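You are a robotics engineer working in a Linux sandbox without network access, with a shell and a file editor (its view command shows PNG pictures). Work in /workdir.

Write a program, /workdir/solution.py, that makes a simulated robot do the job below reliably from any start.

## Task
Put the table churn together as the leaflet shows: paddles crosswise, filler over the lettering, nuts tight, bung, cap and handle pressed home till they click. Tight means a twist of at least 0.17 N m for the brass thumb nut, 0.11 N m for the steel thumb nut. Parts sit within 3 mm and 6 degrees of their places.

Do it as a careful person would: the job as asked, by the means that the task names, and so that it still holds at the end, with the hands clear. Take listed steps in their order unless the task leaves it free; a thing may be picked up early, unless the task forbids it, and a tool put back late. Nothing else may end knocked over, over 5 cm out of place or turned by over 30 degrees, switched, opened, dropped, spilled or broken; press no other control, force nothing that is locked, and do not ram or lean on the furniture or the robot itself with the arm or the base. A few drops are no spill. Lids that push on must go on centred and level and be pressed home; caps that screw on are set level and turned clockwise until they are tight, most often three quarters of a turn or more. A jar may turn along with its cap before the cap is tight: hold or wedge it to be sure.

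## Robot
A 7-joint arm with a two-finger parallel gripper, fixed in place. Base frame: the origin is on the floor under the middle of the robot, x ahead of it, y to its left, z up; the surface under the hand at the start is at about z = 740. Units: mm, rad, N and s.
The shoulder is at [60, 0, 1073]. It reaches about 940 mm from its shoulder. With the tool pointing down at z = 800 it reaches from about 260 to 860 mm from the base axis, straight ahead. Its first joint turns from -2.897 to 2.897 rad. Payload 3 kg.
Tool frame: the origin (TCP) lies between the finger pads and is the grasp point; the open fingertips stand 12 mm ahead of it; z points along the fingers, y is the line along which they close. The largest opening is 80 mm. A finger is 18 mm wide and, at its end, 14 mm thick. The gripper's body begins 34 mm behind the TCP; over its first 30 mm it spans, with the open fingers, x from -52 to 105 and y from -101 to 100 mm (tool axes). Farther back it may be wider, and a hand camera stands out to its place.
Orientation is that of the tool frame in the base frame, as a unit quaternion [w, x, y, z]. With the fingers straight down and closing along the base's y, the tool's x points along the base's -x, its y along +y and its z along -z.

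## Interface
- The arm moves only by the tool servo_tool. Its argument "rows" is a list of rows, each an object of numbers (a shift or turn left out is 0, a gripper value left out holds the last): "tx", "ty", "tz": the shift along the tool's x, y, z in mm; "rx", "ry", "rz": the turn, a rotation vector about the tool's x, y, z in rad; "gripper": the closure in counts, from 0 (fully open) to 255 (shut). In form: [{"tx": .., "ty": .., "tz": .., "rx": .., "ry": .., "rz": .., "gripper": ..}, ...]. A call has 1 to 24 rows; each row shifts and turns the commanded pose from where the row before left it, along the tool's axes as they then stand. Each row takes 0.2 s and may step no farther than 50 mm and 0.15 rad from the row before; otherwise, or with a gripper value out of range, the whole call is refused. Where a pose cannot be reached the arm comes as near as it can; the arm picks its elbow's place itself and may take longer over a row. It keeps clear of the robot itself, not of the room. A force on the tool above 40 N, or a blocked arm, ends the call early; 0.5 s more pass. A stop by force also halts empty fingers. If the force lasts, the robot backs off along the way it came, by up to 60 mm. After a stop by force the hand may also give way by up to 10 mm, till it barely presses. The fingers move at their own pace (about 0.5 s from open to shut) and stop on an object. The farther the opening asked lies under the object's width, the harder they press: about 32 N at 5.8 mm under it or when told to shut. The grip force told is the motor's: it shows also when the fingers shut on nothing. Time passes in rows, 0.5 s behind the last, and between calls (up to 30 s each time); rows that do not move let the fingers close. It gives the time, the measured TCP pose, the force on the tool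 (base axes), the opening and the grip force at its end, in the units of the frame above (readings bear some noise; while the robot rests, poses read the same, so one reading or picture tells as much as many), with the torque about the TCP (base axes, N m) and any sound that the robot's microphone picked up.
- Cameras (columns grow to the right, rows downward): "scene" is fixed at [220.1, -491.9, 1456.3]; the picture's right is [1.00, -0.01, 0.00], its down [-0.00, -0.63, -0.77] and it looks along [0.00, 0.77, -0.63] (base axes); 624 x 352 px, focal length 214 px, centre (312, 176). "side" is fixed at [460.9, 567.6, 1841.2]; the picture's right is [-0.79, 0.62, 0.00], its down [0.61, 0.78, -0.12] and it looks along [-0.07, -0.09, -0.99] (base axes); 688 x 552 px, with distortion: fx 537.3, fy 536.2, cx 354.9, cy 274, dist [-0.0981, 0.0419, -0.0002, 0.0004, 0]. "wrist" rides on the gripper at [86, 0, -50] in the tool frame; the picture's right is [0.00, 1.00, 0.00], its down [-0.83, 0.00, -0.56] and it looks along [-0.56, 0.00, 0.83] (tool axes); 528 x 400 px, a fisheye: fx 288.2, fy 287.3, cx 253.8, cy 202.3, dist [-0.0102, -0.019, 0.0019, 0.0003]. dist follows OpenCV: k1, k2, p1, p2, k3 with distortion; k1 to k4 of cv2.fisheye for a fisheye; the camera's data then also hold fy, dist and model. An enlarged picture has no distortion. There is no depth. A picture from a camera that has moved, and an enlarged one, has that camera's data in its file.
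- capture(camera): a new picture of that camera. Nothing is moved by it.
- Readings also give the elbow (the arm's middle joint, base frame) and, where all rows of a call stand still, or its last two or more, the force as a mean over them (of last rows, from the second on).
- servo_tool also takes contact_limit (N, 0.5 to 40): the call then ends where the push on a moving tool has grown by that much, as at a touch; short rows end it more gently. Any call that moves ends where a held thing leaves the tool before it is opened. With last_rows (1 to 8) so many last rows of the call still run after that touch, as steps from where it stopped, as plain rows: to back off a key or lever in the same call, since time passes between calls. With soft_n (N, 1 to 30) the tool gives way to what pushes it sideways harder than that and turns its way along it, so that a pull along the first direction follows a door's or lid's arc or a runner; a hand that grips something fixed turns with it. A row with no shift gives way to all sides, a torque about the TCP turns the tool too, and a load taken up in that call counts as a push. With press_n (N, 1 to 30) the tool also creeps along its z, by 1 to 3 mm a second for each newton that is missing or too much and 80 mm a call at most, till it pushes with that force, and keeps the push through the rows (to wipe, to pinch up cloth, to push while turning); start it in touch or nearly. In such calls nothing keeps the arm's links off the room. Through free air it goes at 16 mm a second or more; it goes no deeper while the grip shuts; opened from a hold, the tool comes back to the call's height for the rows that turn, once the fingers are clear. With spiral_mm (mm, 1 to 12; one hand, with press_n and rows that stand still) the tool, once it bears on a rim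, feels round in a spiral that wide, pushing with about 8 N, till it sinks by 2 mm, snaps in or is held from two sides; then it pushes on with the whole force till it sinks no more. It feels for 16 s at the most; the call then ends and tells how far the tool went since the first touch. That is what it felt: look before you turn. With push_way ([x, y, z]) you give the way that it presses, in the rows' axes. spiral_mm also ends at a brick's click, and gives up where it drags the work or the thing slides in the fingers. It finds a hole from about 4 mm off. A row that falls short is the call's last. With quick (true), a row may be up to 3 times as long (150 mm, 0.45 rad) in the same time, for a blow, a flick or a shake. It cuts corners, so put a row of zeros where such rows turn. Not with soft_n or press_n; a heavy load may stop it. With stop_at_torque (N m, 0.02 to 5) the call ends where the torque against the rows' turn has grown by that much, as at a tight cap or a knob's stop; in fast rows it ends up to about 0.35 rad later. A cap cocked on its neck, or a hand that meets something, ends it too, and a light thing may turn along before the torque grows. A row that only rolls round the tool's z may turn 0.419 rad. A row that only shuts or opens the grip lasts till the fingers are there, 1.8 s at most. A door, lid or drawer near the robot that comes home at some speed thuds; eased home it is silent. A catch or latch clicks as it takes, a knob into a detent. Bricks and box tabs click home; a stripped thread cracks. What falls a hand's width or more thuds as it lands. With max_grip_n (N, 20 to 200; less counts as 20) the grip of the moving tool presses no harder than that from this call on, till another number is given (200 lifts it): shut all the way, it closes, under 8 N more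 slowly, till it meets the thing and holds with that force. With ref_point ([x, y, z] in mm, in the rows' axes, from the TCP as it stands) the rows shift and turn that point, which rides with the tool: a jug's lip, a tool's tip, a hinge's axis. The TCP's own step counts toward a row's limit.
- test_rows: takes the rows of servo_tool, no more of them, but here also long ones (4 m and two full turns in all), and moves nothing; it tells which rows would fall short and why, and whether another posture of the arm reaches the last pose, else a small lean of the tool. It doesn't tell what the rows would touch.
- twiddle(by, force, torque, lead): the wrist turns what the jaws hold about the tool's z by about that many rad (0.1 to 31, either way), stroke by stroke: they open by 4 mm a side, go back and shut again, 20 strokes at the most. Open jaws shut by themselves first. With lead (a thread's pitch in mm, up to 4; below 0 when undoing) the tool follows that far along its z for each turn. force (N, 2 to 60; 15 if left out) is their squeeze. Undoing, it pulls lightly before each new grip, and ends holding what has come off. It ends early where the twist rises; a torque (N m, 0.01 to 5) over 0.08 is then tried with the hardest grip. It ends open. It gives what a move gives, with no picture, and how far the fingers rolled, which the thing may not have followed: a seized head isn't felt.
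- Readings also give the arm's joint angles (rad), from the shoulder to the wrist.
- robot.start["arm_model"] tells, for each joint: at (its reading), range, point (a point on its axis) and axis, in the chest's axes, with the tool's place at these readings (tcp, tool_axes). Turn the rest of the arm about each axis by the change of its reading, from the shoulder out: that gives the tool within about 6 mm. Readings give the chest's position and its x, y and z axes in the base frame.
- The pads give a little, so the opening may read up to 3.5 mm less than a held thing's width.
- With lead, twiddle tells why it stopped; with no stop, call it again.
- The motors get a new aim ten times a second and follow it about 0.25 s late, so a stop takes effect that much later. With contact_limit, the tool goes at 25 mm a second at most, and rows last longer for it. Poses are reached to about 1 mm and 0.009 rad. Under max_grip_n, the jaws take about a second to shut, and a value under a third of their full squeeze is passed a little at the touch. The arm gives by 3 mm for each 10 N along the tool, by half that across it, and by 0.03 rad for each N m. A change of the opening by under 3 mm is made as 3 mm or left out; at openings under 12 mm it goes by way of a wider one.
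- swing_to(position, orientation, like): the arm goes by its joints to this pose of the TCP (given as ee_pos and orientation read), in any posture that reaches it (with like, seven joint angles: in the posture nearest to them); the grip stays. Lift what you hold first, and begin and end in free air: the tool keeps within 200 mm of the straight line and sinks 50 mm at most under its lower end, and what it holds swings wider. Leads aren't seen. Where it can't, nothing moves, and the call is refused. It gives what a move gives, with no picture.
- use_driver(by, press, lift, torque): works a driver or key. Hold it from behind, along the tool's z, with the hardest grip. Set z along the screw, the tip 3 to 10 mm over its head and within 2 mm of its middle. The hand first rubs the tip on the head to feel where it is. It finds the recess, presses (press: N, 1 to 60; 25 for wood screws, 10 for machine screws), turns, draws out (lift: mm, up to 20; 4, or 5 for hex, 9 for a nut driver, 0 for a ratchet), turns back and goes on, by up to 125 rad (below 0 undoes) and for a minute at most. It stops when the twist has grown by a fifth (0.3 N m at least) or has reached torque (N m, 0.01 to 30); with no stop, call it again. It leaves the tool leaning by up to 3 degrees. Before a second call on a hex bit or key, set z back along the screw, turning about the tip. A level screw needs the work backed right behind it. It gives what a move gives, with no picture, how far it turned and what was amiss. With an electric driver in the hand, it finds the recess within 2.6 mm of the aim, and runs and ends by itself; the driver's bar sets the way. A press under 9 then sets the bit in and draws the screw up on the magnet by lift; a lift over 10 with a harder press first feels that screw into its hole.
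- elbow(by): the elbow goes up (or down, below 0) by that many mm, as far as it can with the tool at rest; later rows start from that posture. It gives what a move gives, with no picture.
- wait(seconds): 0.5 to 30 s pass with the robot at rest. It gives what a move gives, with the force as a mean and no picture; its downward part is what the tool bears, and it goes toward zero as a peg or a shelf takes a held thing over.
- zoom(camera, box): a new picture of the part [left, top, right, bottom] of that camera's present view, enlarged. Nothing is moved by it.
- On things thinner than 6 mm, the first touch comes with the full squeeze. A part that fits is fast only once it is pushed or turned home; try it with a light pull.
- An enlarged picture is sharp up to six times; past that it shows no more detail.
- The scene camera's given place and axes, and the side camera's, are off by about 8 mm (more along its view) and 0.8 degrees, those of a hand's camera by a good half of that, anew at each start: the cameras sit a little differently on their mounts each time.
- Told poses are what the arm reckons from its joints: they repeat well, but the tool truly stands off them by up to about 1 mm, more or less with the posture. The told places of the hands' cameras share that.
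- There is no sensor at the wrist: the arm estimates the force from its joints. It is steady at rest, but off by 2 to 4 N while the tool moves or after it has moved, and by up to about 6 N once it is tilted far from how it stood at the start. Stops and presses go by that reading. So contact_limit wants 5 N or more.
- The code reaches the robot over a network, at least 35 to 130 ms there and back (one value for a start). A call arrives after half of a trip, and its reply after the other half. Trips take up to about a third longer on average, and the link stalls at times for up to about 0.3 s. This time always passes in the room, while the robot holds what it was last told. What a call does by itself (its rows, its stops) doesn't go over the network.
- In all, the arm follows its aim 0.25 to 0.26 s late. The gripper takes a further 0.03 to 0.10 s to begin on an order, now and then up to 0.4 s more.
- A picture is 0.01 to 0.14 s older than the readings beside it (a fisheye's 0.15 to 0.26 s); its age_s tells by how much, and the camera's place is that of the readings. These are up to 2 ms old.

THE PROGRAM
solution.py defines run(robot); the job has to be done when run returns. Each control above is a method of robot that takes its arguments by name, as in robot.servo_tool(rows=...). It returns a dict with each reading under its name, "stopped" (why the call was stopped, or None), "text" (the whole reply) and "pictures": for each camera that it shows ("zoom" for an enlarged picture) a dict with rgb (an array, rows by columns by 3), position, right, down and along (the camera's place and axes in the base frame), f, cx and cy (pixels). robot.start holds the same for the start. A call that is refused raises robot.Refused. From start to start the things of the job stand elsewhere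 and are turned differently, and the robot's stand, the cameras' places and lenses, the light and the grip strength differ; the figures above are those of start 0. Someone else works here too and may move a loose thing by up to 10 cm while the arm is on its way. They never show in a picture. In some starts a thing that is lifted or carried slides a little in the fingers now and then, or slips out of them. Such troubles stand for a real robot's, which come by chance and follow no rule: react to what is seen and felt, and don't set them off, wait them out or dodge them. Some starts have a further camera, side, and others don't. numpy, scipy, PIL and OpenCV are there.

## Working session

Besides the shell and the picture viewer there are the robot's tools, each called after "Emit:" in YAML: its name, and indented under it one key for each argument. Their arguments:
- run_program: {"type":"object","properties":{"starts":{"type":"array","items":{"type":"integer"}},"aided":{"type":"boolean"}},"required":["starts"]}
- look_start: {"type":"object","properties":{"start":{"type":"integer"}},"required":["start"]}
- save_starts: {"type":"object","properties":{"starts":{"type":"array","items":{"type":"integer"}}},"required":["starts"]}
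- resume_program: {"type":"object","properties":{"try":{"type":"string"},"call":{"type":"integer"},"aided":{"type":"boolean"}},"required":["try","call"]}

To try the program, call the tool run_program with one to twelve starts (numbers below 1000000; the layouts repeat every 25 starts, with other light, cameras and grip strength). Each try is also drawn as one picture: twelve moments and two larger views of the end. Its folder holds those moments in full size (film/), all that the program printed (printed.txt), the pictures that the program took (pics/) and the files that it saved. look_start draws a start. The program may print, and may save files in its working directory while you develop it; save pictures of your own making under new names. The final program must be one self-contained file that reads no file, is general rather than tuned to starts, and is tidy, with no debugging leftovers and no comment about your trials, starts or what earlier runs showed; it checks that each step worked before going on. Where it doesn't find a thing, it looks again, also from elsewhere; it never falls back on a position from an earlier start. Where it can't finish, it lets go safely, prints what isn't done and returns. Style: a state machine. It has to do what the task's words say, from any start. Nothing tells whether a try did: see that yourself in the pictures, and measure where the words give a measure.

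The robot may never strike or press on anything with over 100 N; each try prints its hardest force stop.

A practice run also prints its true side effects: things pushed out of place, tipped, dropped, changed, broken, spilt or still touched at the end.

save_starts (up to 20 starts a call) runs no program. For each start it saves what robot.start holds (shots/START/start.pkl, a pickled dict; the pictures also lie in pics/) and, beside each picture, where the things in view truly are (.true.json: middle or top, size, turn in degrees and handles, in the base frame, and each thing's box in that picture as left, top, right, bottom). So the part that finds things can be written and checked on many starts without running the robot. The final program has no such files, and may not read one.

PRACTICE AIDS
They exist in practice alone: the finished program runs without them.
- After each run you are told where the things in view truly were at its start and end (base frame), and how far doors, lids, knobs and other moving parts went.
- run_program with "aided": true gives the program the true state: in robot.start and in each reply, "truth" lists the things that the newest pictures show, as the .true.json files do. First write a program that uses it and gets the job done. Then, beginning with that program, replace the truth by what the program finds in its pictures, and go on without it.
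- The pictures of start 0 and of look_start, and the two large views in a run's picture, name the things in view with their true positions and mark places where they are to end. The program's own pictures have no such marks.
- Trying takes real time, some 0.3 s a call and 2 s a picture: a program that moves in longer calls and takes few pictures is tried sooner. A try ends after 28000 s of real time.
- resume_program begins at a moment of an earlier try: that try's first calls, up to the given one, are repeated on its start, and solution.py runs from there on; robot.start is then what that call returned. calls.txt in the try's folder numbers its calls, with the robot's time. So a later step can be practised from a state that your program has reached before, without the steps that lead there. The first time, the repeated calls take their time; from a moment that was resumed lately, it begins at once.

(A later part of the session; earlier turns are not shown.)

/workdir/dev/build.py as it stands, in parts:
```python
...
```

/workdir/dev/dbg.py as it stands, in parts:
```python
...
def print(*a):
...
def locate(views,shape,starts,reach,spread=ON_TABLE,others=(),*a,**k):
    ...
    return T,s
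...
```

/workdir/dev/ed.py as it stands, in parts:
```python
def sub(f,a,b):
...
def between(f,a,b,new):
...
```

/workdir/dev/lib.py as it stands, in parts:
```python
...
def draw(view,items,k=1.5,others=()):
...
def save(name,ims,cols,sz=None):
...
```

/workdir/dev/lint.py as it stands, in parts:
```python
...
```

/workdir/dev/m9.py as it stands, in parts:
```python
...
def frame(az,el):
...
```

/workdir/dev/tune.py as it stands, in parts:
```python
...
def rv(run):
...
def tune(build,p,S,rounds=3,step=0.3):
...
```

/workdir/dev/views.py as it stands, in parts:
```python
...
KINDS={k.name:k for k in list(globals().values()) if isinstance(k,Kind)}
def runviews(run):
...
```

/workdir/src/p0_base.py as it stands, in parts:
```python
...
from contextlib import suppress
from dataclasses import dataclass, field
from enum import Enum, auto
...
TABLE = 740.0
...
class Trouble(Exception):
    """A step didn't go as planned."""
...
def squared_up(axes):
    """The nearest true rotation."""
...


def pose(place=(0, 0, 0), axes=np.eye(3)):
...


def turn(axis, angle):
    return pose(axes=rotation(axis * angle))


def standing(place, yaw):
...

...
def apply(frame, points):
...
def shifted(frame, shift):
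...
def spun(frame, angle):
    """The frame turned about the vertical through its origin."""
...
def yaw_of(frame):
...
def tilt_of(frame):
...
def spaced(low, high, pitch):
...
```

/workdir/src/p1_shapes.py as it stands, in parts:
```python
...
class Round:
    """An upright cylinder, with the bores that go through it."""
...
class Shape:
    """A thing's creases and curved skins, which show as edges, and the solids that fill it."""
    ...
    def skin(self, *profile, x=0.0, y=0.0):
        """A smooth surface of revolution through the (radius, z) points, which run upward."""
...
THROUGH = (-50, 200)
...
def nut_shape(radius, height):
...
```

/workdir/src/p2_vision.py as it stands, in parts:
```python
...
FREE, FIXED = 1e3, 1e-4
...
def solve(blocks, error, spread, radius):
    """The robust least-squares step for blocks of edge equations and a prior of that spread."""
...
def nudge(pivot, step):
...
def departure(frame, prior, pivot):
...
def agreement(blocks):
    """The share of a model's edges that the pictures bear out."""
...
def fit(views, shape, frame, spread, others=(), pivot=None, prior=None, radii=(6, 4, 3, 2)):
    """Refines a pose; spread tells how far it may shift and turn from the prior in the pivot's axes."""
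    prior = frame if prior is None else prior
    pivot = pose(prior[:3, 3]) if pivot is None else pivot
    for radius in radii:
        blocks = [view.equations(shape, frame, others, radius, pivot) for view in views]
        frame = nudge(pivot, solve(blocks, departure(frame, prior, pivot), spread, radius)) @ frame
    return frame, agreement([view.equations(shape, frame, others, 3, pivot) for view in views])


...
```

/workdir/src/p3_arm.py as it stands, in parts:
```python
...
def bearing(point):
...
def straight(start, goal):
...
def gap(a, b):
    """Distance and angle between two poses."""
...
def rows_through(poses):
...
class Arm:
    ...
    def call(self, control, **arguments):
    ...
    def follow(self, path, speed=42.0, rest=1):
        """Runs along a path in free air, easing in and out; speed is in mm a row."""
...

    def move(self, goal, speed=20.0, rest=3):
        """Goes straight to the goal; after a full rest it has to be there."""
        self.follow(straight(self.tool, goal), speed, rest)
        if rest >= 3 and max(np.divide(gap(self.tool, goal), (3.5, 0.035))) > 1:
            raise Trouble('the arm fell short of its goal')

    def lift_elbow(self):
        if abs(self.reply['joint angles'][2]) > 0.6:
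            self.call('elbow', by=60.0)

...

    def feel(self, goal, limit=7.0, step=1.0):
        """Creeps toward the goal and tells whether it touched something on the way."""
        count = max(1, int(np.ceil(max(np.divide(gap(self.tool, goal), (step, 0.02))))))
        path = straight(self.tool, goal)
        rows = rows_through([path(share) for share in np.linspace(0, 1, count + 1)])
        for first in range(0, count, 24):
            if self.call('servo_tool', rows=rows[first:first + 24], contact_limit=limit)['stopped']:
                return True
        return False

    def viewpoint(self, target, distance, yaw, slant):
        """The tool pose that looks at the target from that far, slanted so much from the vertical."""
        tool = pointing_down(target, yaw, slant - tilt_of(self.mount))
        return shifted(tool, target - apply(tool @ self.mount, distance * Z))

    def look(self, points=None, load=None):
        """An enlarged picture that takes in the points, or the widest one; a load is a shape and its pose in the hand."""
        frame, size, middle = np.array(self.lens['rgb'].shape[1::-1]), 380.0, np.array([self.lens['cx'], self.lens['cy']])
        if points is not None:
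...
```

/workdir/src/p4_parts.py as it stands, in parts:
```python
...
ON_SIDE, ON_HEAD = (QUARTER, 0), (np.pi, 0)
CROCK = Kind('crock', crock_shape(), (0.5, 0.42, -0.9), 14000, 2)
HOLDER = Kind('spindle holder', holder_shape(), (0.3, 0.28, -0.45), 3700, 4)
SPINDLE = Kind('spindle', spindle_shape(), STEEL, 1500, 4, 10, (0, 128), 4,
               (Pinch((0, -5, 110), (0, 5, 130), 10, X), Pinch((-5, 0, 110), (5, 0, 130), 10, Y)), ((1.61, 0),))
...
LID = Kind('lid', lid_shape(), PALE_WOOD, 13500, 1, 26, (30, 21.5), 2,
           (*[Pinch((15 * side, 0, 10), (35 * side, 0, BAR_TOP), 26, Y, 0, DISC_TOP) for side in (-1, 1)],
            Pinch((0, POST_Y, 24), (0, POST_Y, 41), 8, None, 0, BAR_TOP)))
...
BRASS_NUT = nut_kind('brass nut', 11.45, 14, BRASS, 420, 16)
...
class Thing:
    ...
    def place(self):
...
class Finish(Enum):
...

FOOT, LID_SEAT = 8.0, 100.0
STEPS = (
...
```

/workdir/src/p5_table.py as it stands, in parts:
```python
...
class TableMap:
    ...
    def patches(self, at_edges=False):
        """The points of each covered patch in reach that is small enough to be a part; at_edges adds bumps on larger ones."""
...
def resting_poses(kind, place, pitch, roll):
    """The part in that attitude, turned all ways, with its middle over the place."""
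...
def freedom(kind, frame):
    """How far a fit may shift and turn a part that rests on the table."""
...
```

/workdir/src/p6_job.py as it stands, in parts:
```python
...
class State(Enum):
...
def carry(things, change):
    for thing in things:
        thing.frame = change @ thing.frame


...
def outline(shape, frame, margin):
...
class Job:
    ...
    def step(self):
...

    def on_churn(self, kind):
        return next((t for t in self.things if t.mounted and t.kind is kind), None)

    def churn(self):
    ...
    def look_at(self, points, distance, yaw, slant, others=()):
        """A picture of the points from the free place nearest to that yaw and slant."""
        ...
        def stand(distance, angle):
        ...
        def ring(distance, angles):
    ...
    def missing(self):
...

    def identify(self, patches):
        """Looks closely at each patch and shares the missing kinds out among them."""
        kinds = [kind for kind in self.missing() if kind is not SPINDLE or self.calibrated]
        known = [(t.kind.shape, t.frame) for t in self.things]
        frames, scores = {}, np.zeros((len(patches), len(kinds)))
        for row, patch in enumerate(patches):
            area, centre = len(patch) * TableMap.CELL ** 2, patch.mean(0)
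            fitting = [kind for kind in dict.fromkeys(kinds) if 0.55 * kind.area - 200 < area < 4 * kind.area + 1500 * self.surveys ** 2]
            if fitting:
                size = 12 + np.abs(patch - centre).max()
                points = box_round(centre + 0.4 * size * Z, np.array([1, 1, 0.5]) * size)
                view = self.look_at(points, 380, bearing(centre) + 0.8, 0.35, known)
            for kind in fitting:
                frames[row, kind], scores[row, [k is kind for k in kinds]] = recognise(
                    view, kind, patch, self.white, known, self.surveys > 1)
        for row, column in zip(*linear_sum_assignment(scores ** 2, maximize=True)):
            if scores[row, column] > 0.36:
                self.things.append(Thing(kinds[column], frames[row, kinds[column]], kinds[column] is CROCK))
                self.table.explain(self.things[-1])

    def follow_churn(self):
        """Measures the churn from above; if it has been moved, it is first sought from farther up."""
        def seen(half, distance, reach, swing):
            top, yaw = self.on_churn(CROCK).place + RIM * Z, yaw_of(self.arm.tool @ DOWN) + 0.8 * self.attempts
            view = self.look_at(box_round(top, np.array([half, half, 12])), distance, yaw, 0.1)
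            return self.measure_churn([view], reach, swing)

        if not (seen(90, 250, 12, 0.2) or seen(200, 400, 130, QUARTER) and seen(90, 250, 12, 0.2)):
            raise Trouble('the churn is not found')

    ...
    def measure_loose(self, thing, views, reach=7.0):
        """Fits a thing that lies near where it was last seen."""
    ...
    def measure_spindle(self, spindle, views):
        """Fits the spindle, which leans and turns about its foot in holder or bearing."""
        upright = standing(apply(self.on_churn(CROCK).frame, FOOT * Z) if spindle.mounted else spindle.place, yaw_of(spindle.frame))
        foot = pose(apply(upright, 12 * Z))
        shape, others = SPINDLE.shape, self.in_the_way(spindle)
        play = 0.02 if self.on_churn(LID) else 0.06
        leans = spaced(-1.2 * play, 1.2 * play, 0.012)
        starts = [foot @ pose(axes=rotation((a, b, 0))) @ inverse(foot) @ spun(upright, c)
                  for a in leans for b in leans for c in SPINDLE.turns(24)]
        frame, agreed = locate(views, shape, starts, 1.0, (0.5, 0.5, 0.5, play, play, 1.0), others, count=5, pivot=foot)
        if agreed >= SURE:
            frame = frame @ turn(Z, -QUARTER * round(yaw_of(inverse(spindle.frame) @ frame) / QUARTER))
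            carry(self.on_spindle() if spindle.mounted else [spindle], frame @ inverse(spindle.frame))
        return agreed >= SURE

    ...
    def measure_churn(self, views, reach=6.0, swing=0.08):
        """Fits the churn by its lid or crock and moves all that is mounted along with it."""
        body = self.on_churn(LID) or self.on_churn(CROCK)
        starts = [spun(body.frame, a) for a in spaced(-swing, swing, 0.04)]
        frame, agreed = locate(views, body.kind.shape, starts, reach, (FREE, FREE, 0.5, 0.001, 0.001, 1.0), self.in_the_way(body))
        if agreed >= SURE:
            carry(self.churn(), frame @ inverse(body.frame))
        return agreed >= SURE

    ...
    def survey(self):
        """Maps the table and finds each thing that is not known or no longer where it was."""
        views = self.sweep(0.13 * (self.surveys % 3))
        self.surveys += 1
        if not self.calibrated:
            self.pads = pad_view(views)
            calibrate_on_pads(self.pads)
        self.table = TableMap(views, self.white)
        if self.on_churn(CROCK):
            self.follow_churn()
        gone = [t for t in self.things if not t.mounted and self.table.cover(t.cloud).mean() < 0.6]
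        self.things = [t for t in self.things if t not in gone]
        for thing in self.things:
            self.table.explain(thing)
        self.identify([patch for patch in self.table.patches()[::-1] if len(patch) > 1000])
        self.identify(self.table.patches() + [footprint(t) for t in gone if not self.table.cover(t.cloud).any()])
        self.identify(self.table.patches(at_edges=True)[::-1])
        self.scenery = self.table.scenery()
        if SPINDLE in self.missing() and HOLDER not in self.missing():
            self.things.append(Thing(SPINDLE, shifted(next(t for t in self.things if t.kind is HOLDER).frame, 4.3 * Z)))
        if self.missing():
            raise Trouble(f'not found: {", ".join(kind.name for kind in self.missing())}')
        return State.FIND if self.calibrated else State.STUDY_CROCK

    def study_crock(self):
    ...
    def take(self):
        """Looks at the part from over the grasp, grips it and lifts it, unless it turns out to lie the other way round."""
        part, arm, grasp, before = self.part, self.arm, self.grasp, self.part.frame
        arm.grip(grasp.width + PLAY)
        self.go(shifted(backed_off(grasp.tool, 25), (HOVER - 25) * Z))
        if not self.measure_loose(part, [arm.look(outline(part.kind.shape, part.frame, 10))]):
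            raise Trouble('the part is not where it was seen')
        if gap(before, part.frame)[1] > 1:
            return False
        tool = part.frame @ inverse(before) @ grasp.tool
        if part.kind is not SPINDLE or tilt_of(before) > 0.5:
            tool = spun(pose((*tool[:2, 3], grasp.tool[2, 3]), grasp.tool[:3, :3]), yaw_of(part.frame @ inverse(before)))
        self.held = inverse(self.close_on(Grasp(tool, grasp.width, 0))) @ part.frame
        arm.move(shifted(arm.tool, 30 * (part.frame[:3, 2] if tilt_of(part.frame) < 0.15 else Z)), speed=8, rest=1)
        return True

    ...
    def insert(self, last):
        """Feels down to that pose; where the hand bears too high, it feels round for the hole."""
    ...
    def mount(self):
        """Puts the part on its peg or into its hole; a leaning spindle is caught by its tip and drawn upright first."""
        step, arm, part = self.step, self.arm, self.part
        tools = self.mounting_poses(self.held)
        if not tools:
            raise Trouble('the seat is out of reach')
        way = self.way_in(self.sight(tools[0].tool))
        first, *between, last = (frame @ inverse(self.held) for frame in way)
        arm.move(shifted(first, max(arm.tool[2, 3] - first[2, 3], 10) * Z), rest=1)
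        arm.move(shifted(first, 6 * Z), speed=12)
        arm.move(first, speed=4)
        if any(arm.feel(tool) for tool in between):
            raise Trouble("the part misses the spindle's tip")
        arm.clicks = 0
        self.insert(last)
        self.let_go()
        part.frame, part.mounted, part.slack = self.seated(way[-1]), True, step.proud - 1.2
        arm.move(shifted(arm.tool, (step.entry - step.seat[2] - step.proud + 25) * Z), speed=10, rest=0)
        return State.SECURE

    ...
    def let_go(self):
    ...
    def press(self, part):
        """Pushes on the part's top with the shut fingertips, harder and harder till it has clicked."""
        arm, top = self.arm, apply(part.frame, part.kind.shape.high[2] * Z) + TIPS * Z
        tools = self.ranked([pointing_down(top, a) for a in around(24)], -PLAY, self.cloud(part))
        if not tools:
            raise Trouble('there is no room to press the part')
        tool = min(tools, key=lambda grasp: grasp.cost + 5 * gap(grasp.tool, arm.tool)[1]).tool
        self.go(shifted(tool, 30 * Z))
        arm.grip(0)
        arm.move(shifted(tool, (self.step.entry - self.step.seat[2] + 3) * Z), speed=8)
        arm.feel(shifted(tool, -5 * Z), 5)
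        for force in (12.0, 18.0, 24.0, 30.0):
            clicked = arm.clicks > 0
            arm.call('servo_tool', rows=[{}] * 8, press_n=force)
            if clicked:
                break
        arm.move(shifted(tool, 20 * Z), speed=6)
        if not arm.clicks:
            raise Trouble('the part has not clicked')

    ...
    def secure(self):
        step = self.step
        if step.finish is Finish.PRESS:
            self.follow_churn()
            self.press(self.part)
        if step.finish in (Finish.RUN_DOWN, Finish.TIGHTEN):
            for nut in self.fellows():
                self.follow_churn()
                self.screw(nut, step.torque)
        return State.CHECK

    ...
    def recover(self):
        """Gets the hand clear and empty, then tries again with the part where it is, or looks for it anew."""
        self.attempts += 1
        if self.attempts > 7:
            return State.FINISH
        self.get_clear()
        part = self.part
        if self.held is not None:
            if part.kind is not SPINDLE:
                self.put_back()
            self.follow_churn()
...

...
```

View /workdir/runs/028_start9/film.png

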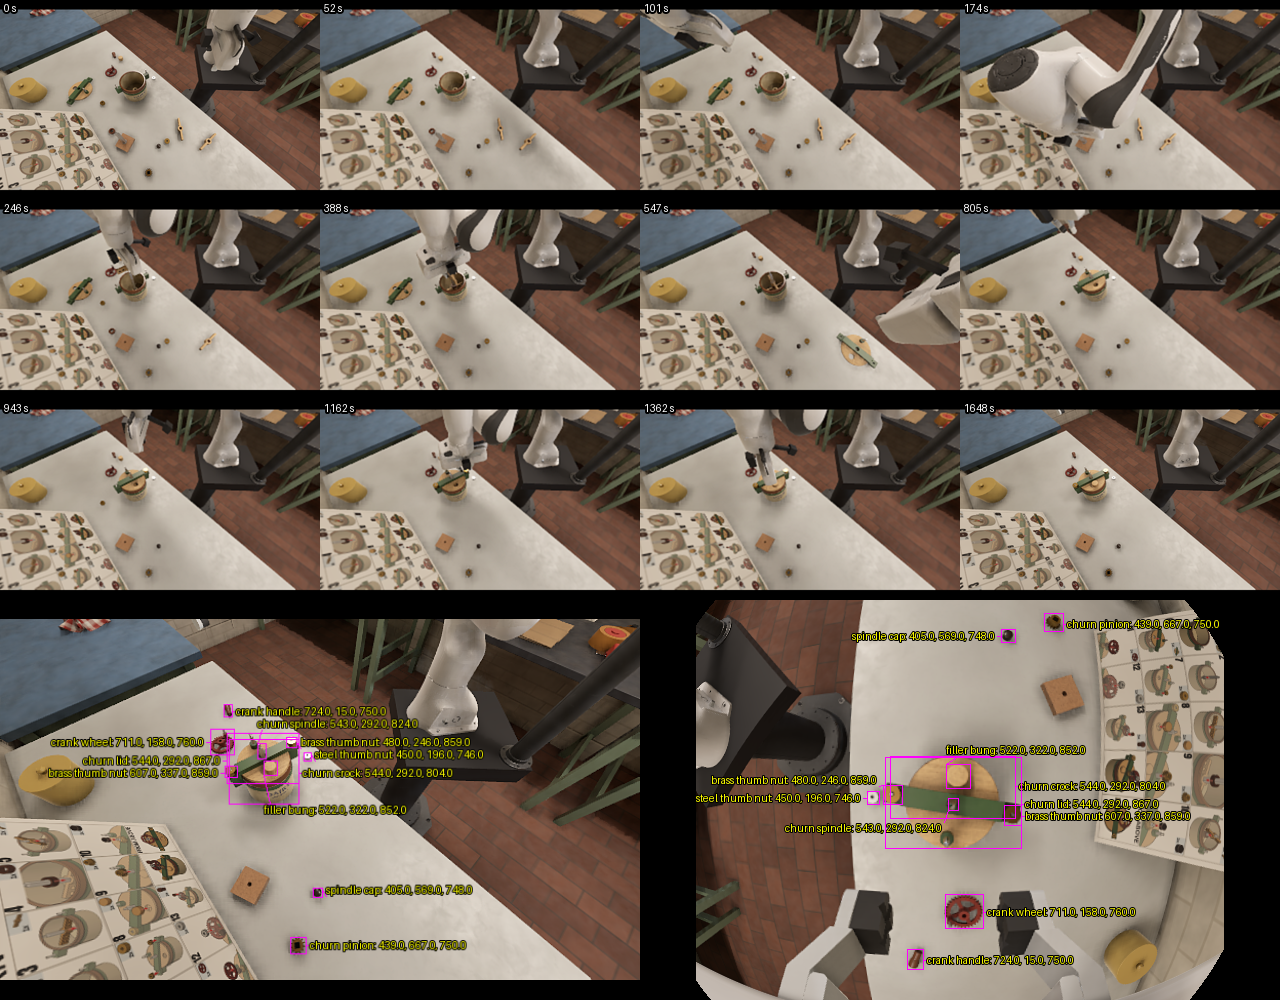

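```bash
cd /workdir/dev; cat ed.py; rm -rf src_bak2; cp -r ../src src_bak2; cat > e1.py <<'EOF'
from ed import *
sub('p0','from dataclasses import dataclass, field','from dataclasses import dataclass')
sub('p0','''def turn(axis, angle):''','''def rigid(frame):
    """The frame without the rounding errors that long chains of products pile up."""
    return pose(frame[:3, 3], squared_up(frame[:3, :3]))


def turn(axis, angle):''')
sub('p2','''        frame = nudge(pivot, solve(blocks, departure(frame, prior, pivot), spread, radius)) @ frame
    return frame, agreement([view''','''        frame = rigid(nudge(pivot, solve(blocks, departure(frame, prior, pivot), spread, radius)) @ frame)
    return frame, agreement([view''')
sub('p6','thing.frame = change @ thing.frame','thing.frame = rigid(change @ thing.frame)')
sub('p6','''        starts = [spun(body.frame, a) for a in spaced(-swing, swing, 0.04)]
''','''        place = (*body.place[:2], TABLE + LID_SEAT * (body.kind is LID))
        starts = [standing(place, yaw_of(body.frame) + a) for a in spaced(-swing, swing, 0.04)]
''')
between('p3','    def move(self, goal','    def lift_elbow','''    def move(self, goal, speed=20.0, rest=3):
        """Goes straight to the goal; after a full rest it has to be there."""
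        for _ in range(2):
            self.follow(straight(self.tool, goal), speed, rest)
            if rest < 3 or max(np.divide(gap(self.tool, goal), (3.5, 0.035))) < 1:
                return
        raise Trouble('the arm fell short of its goal')

''')
between('p3','    def feel(self','    def viewpoint','''    def feel(self, goal, limit=7.0, step=1.0):
        """Creeps toward the goal and tells whether it touched something on the way."""
        count = max(1, int(np.ceil(max(np.divide(gap(self.tool, goal), (step, 0.02))))))
        path = straight(self.tool, goal)
        rows = rows_through([path(share) for share in np.linspace(0, 1, count + 1)])
        for end in range((count - 1) % 24 + 1, count + 1, 24):
            if self.call('servo_tool', rows=rows[max(0, end - 24):end], contact_limit=limit)['stopped']:
                return True
        return False

    def push(self):
        """Pushes straight down, harder each time, till a click has been heard."""
        for force in (14.0, 20.0, 26.0, 32.0):
            if not self.clicks:
                depth = 9 + 0.6 * force
                self.feel(shifted(self.tool, -depth * Z), force, depth / 23)

''')
sub('p6','''        self.insert(last)
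        self.let_go()
''','''        self.insert(last)
        if step.finish is Finish.PRESS:
            arm.push()
        self.let_go()
''')
sub('p6','''        for force in (12.0, 18.0, 24.0, 30.0):
            clicked = arm.clicks > 0
            arm.call('servo_tool', rows=[{}] * 8, press_n=force)
            if clicked:
                break
        arm.move(shifted(tool, 20 * Z), speed=6)
''','''        arm.push()
        arm.move(shifted(tool, 30 * Z), speed=6, rest=0)
''')
sub('p6','''        if step.finish is Finish.PRESS:
            self.follow_churn()
''','''        if step.finish is Finish.PRESS and not self.arm.clicks:
            self.follow_churn()
''')
sub('p6','''        """Pushes on the part's top with the shut fingertips, harder and harder till it has clicked."""''','''        """Pushes on the top of a part that has not clicked in the grip, with the shut fingertips."""''')
# the spindle
sub('p6','''    def identify(self, patches):
        """Looks closely at each patch and shares the missing kinds out among them."""
        kinds = [kind for kind in self.missing() if kind is not SPINDLE or self.calibrated]
''','''    def identify(self, patches, kinds=None):
        """Looks closely at each patch and shares the kinds out among them: by default all that are missing but the spindle."""
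        kinds = kinds or [kind for kind in self.missing() if kind is not SPINDLE]
''')
sub('p6','''    def follow_churn(self):''','''    def find_spindle(self):
        """Looks for the spindle in its holder, in its bearing and then on the table."""
        holder, crock = self.first(HOLDER), self.on_churn(CROCK)
        for spindle in (Thing(SPINDLE, shifted(holder.frame, HOLDER_FLOOR * Z)), Thing(SPINDLE, shifted(crock.frame, FOOT * Z), True)):
            self.things.append(spindle)
            if not self.calibrated:
                return
            points, yaw = outline(SPINDLE.shape, spindle.frame, 35), bearing(spindle.place) + 0.8 * self.attempts
            if self.measure_spindle(spindle, [self.look_at(points, 270, yaw + a, 0.35) for a in (0, 1.0)]):
                self.part = spindle
                return
            self.things.remove(spindle)
        self.identify(self.table.patches() + self.table.patches(at_edges=True), [SPINDLE])

    def follow_churn(self):''')
sub('p6','''        if SPINDLE in self.missing() and HOLDER not in self.missing():
            self.things.append(Thing(SPINDLE, shifted(next(t for t in self.things if t.kind is HOLDER).frame, 4.3 * Z)))
        if self.missing():
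            raise Trouble(f'not found: {", ".join(kind.name for kind in self.missing())}')
        return State.FIND if self.calibrated else State.STUDY_CROCK
''','''        if self.missing() == [SPINDLE]:
            self.find_spindle()
        if self.missing():
            raise Trouble(f'not found: {", ".join(kind.name for kind in self.missing())}')
        if not self.calibrated:
            return State.STUDY_CROCK
        return State.SECURE if self.part in self.churn() else State.FIND
''')
sub('p6','''    def on_churn(self, kind):''','''    def first(self, kind):
        return next(t for t in self.things if t.kind is kind)

    def on_churn(self, kind):''')
sub('p6','''        upright = standing(apply(self.on_churn(CROCK).frame, FOOT * Z) if spindle.mounted else spindle.place, yaw_of(spindle.frame))
''','''        stand, floor = (self.on_churn(CROCK), FOOT) if spindle.mounted else (self.first(HOLDER), HOLDER_FLOOR)
        if not spindle.mounted and not self.measure_loose(stand, views):
            return False
        upright = standing(stand.place + floor * Z, yaw_of(spindle.frame))
''')
sub('p4','FOOT, LID_SEAT = 8.0, 100.0','HOLDER_FLOOR, FOOT, LID_SEAT = 4.3, 8.0, 100.0')
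sub('p6','''[arm.look(outline(part.kind.shape, part.frame, 10))]''','''[arm.look(outline(part.kind.shape, part.frame, 35 if part.kind is SPINDLE else 10))]''')
sub('p6','if self.attempts > 7:','if self.attempts > 10:')
EOF
python3 e1.py; python3 build.py; python3 lint.py; cat lib.py | head -40
```

```text
def sub(f,a,b):
    f=f if '/' in f else __import__('glob').glob(f'/workdir/src/{f}_*.py')[0]
    s=open(f).read(); assert s.count(a)==1,(f,s.count(a),a); open(f,'w').write(s.replace(a,b))
def between(f,a,b,new):
    f=f if '/' in f else __import__('glob').glob(f'/workdir/src/{f}_*.py')[0]
    s=open(f).read(); assert s.count(a)==1,(f,s.count(a),a); i=s.index(a); j=s.index(b,i+1) if b else len(s); open(f,'w').write(s[:i]+new+s[j:])
1988 lines
longest line 143
import glob,pickle,sys,time,json
for f in sorted(glob.glob('/workdir/src/p[0-9]_*.py')): exec(compile(open(f).read(),f,'exec'))
def draw(view,items,k=1.5,others=()):
    im=cv2.resize(np.uint8(view.image),None,fx=k,fy=k,interpolation=cv2.INTER_CUBIC)
    for sh,T in items:
        P,uv,n=view.edges(sh,T,others)
        if not len(P): continue
        off,st=view.nearest_edges(uv,n,3)
        for p,o,s in zip(uv,off,st): cv2.circle(im,tuple(np.int32(((p+.5)*k-.5)*16)),int(16*1.3),(0,90,255) if abs(o)<1.5 and s>.3 else (255,0,255),-1,cv2.LINE_AA,4)
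    return im
def save(name,ims,cols,sz=None):
    if sz: ims=[cv2.resize(i,(sz,int(sz*i.shape[0]/i.shape[1])),interpolation=cv2.INTER_AREA) for i in ims]
    ims=list(ims)
    while len(ims)%cols: ims.append(np.zeros_like(ims[0]))
    cv2.imwrite(name,np.vstack([np.hstack(ims[i:i+cols]) for i in range(0,len(ims),cols)])[...,::-1])
def label(im,t): cv2.putText(im,t,(4,22),0,.7,(0,0,0),4); cv2.putText(im,t,(4,22),0,.7,(255,255,0),1); return im
NOM=pose((86,0,-50),squared_up(np.array([[0,1,0],[-.8269,0,-.5624],[-.5624,0,.8269]]).T))
def axes_of(pic):
    u,_,vt=np.linalg.svd(np.array([pic['right'],pic['down'],pic['along']],float).T); return u@vt
def oldviews(run,mount):
    L=pickle.load(open(f'/workdir/runs/{run}/log.pkl','rb'))
    return [View(e['pic'],pose(e['p'],axes_of(e['pic'])@NOM[:3,:3].T),e['w'],mount) for e in L]
def newviews(run):
    D=pickle.load(open(f'/workdir/runs/{run}/log.pkl','rb')); mount=D['mount'].copy()
    V=[View(e['pic'],e['tool'],e['w'],mount) for e in D['log']]
    for v,e in zip(V,D['log']): v.tag=e['tag']; v.truth=e.get('truth',[])
    return V
def truths(V):
    T={}
    for v in V:
        for t in v.truth: T[(t['name'],tuple(t['centre']))]=t
    return list(T.values())
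def tframe(t): return standing((*t['centre'][:2],740),np.radians(t['yaw']))
```

```bash
cd /workdir/dev; cat > t1.py <<'EOF'
from views import *
ims=[]
for run in ('028_start8','028_start2','028_start7','028_start9','028_start10','028_start15'):
    V,D=runviews(run)
    for f in [f for f in D['fits'] if f['shape']=='spindle'][:2 if run=='028_start8' else 1]:
        v=V[f['views'][0]]; st=pickle.loads([m for m in D['marks'] if m['n']<v.n][-1]['blob'])
        job=Job.__new__(Job); job.things=[Thing(KINDS[n],np.array(F),m) for n,F,m in st['things']]; job.held=None; job.part=None
        sp=job.first(SPINDLE); h=job.first(HOLDER); h0=h.place.copy()
        import builtins
        sc=[]
        L=locate
        def loc(*a,**k):
            r=L(*a,**k); sc.append(round(r[1],2)); return r
        g=Job.measure_spindle.__globals__; g['locate']=loc
        ok=job.measure_spindle(sp,[v]); g['locate']=L
        tr={t['name']:t for t in v.truth}
        print(run,v.n,ok,round(f['s'],2),sc,(h.place-h0).round(1),sp.place.round(1),np.degrees([yaw_of(sp.frame),tilt_of(sp.frame)]).round(1),tr.get('spindle holder',{}).get('centre'),tr.get('churn spindle',{}).get('yaw'))
        ims.append(draw(v,[(SPINDLE.shape,sp.frame),(HOLDER.shape,h.frame)],1.0))
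save('/tmp/m.png',ims[:6],3,560)
EOF
timeout 300 python3 t1.py
```

```text
028_start8 95 True 0.38 [np.float64(0.66), np.float64(0.67)] [-3.8 -0.  -0.5] [444.  695.2 744.3] [81.2  3.3] [443.0, 695.0, 749.0] -9.0
028_start8 177 True 0.38 [np.float64(0.66), np.float64(0.66)] [-3.9 -0.4 -0.6] [444.  694.9 744.3] [81.3  3.3] [443.0, 695.0, 749.0] -9.0
028_start2 82 True 0.73 [np.float64(0.68), np.float64(0.73)] [-1.1  2.   0.1] [475.6 615.5 744.8] [39.5  3.1] [476.0, 615.0, 749.0] -51.0
028_start7 75 True 0.56 [np.float64(0.57), np.float64(0.56)] [2.  3.2 0.6] [366.4 617.8 744.6] [62.4  3.4] [367.0, 617.0, 749.0] -28.0
028_start9 80 True 0.62 [np.float64(0.66), np.float64(0.61)] [ 0.2  0.  -0.4] [550.3 559.5 744.3] [82.6  3.4] [550.0, 560.0, 749.0] -7.0
028_start10 89 True 0.6 [np.float64(0.67), np.float64(0.62)] [-2.3 -1.9  0.1] [532.3 571.1 744.8] [66.3  3.4] [532.0, 571.0, 749.0] -24.0
028_start15 84 True 0.64 [np.float64(0.68), np.float64(0.65)] [-0.3 -0.8  0.5] [430.2 586.1 745.4] [55.8  3.5] [429.0, 586.0, 749.0] -34.0
```

View /tmp/m.png

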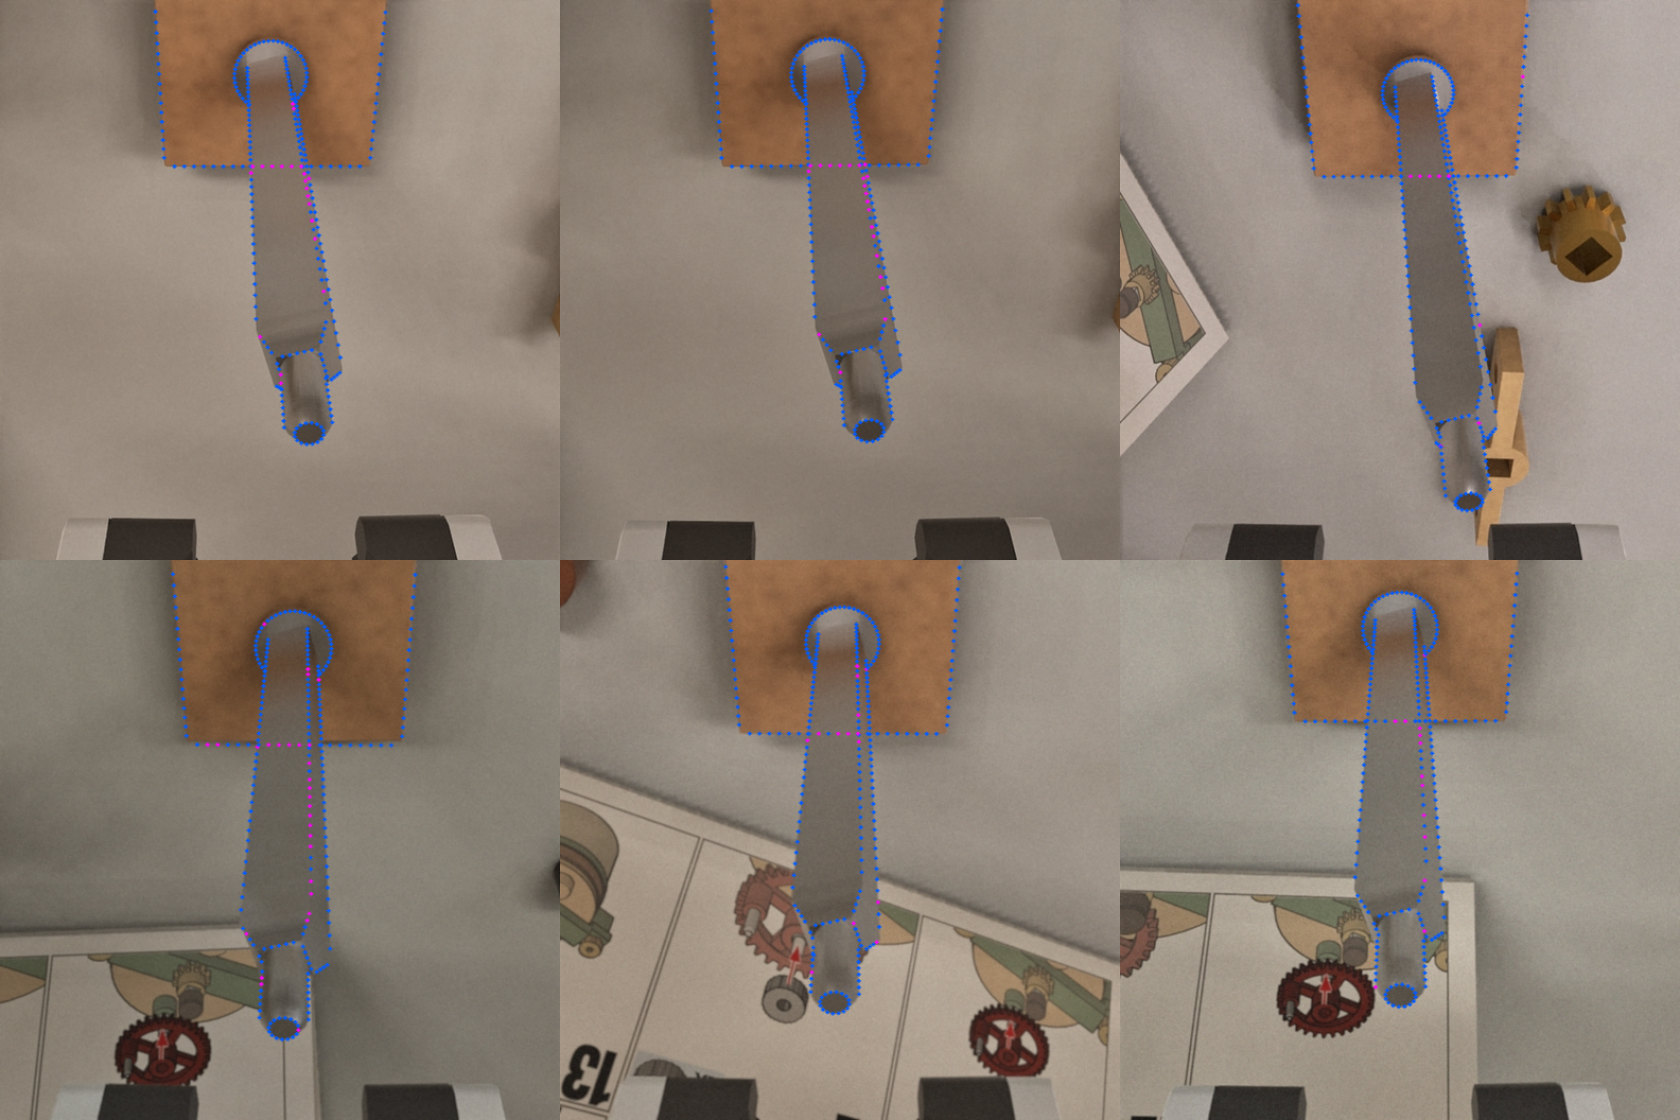

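```bash
cd /workdir/dev; python3 - <<'EOF'
from ed import *
sub('p6','upright = standing(stand.place + floor * Z, yaw_of(spindle.frame))','upright = standing((*stand.place[:2], TABLE + floor), yaw_of(spindle.frame))')
EOF
cat > t2.py <<'EOF'
from views import *
ims=[]
V,D=runviews('026_start3')
for f in D['fits']:
    if f['shape']=='brass nut' and f['views'][0]>340: print(f['views'],round(f['s'],2),f['T'][:3,3].round(1),round(np.degrees(tilt_of(f['T']))))
for n in (364,368,378):
    if n in D['views']: ims.append(np.uint8(V[n].image))
V,D=runviews('028_start15')
for f in D['fits']:
    if f['shape']=='brass nut' and len(ims)<8 and f['s']>.5: print(f['views'],round(f['s'],2),f['T'][:3,3].round(1)); ims.append(np.uint8(V[f['views'][0]].image))
save('/tmp/m.png',ims[:8],4,450)
EOF
timeout 300 python3 t2.py
```

```text
[368] 0.46 [178.7 394.6 737.5] 0
[378] 0.51 [558.2 247.8 885.8] 0
[410, 412] 0.52 [556.3 277.9 849. ] 1
[416] 0.63 [659.  435.1 739.6] 0
[426] 0.7 [401.4 240.3 885.5] 1
[277] 0.62 [638.2  80.3 740.5]
[286] 0.68 [489.1 317.3 886.3]
[325, 327] 0.57 [516.9 320.9 852. ]
[378] 0.61 [430.8 464.5 740.1]
[387] 0.66 [323.3 517.6 769. ]
```

View /tmp/m.png

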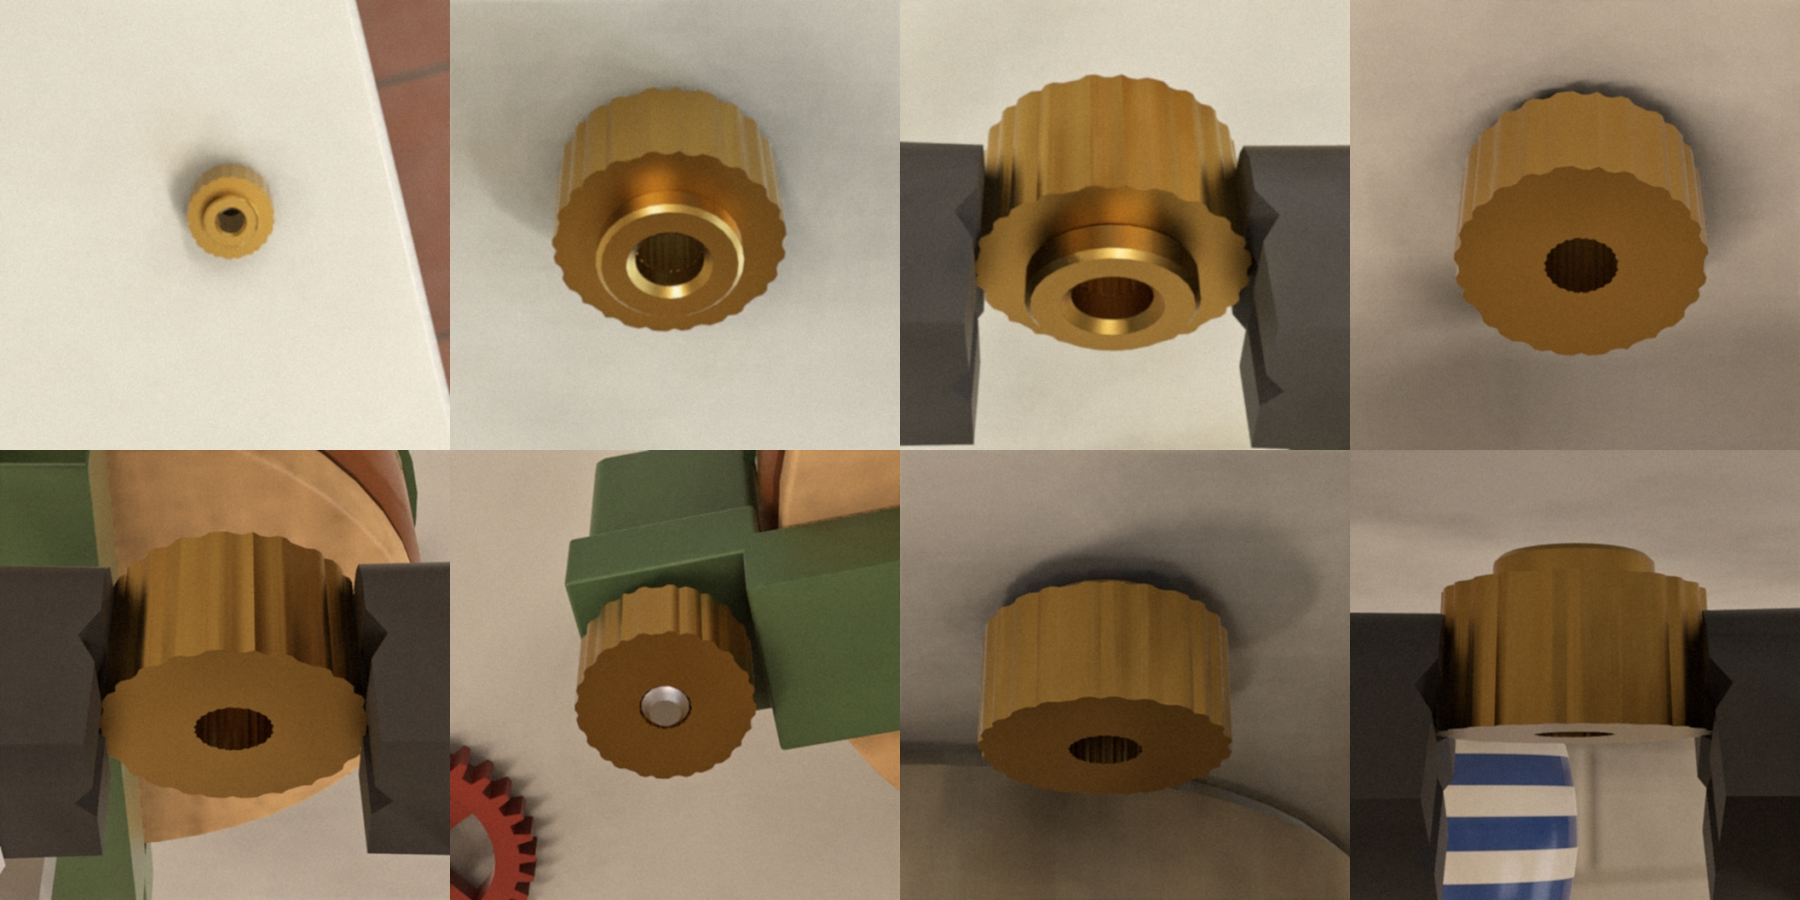

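```bash
cd /workdir/dev; cat > t3.py <<'EOF'
from tune import *
def build(rb=7,c=.7,rc=4.1,d=.9,hb=3,radius=11.45,height=14):
    bore = (Round(3.28, THROUGH),)
    shape = Shape(1.0, Round(radius, (hb, height), bores=bore), Round(rb-c, (0, hb+.5), bores=(Round(rc,THROUGH),)))
    shape.ring(radius, height); shape.ring(radius, hb)
    shape.skin((radius, hb+.5), (radius, height - 0.5))
    shape.pitch = 0.6
    shape.ring(3.28, height); shape.ring(3.28, d); shape.ring(rc,0); shape.ring(rb-c, 0); shape.ring(rb,c)
    return shape
V,D=rv('026_start3')
flip=turn(X,np.pi)
S=[[[V[368]],pose((178.7,394.6,754))@flip,(2,2,.5,FIXED,FIXED,FIXED),[]],[[V[378]],pose((558.2,247.8,885.8+16))@flip,(2,2,2,.01,.01,FIXED),[]]]
for s in S: s[1]=locate(s[0],build(),[shifted(s[1],h*Z) for h in (-2,-1,0,1,2)],5,s[2])[0]; print(s[1][:3,3])
V2,D2=rv('028_start15')
f=[f for f in D2['fits'] if f['views']==[387]][0]; S.append([[V2[387]],f['T'],(2,2,2,.01,.01,FIXED),[]])
def score(shape,S,update=False):
    tot=[]
    for s in S:
        T,a=fit(s[0],shape,s[1],s[2],s[3],radii=(4,3,2))
        if update: s[1]=T
        tot.append(a)
    return np.array(tot)
tune.__globals__['score']=score
p=tune(build,[7,.7,4.1,.9,3],S,step=.2)
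ims=[draw(s[0][0],[(build(*p),s[1])],1.0) for s in S]; save('/tmp/m.png',ims,3,600)
print([s[1][:3,3].round(1) for s in S])
EOF
timeout 500 python3 t3.py
```

```text
[178.6842378  394.34583215 754.78179244]
[557.50772109 247.65137379 903.2060256 ]
[7.15 0.5  4.2  0.85 3.  ] [0.66 0.67 0.73]
[array([178.6, 395.1, 753.9]), array([557.9, 247.7, 902.9]), array([323.3, 517.7, 769. ])]
```

View /tmp/m.png

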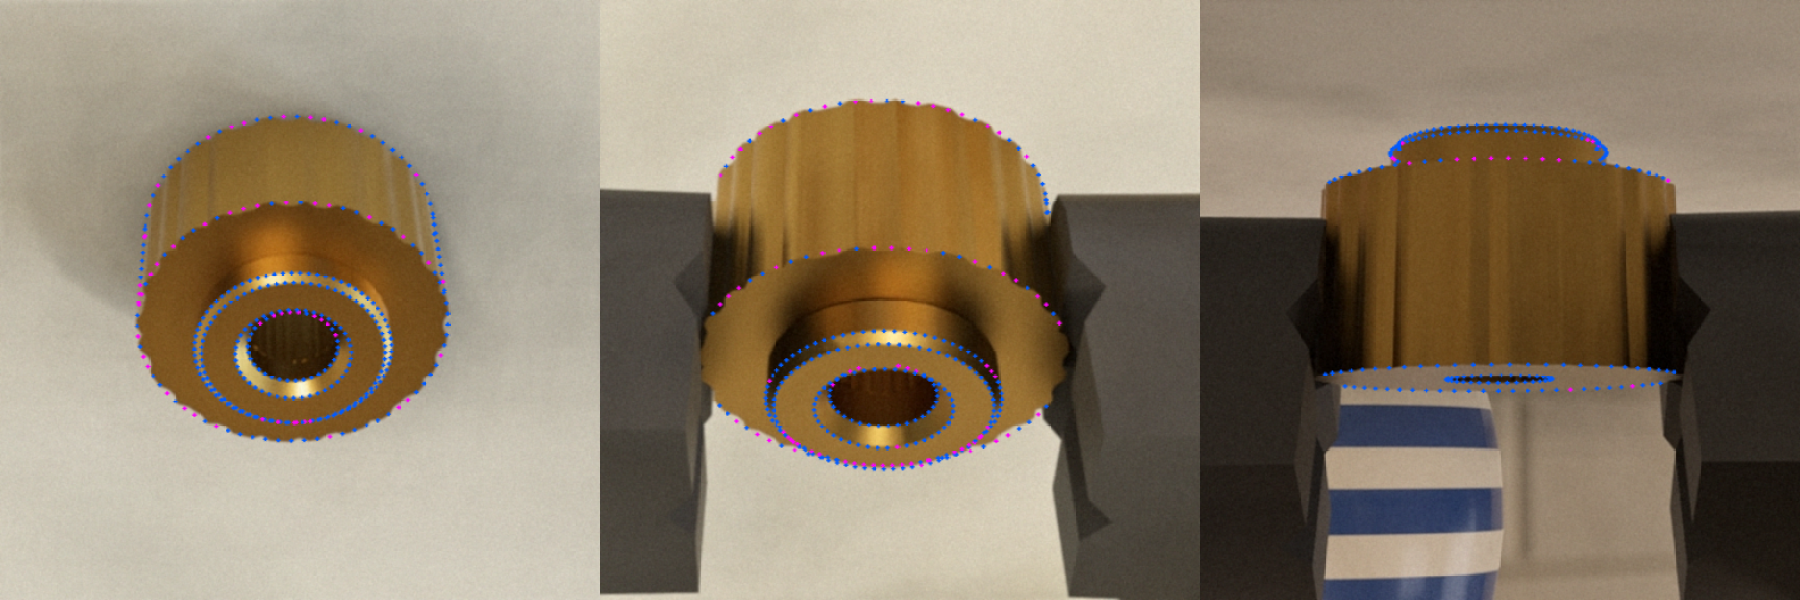

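```bash
cd /workdir/dev; python3 - <<'EOF'
from ed import *
between('p1','def nut_shape','def bung_shape','''def nut_shape(radius, height):
    shape = Shape(1.0, Round(radius, (3, height), bores=(Round(3.28, THROUGH),)), Round(6.65, (0, 3.5), bores=(Round(4.2, THROUGH),)))
    shape.ring(radius, height)
    shape.ring(radius, 3)
    shape.skin((radius, 3.5), (radius, height - 0.5))
    shape.pitch = 0.6
    for ring in ((3.28, height), (3.28, 0.85), (4.2, 0), (6.65, 0), (7.15, 0.5)):
        shape.ring(*ring)
    return shape


''')
EOF
cat > t4.py <<'EOF'
from views import *
for run,ns in (('026_start3',(368,416)),('028_start15',(277,378))):
    V,D=runviews(run)
    for n in ns:
        f=[f for f in D['fits'] if f['views']==[n]][0]; P=f['T'][:3,3]
        print(run,n,[round(locate([V[n]],BRASS_NUT.shape,resting_poses(BRASS_NUT,P,*a),7,freedom(BRASS_NUT,np.eye(4)))[1],2) for a in ((0,0),ON_HEAD)])
V,D=runviews('026_start3'); P=np.array([178.6,395,740])
print([round(locate([V[364]],BRASS_NUT.shape,resting_poses(BRASS_NUT,P,*a),9,freedom(BRASS_NUT,np.eye(4)))[1],2) for a in ((0,0),ON_HEAD)])
EOF
timeout 200 python3 t4.py; python3 build.py; python3 lint.py; python3 build.py dbg.py
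```

```text
026_start3 368 [np.float64(0.36), np.float64(0.66)]
026_start3 416 [np.float64(0.63), np.float64(0.25)]
028_start15 277 [np.float64(0.59), np.float64(0.29)]
028_start15 378 [np.float64(0.63), np.float64(0.27)]
[np.float64(0.45), np.float64(0.52)]
1986 lines
longest line 143
2115 lines
```

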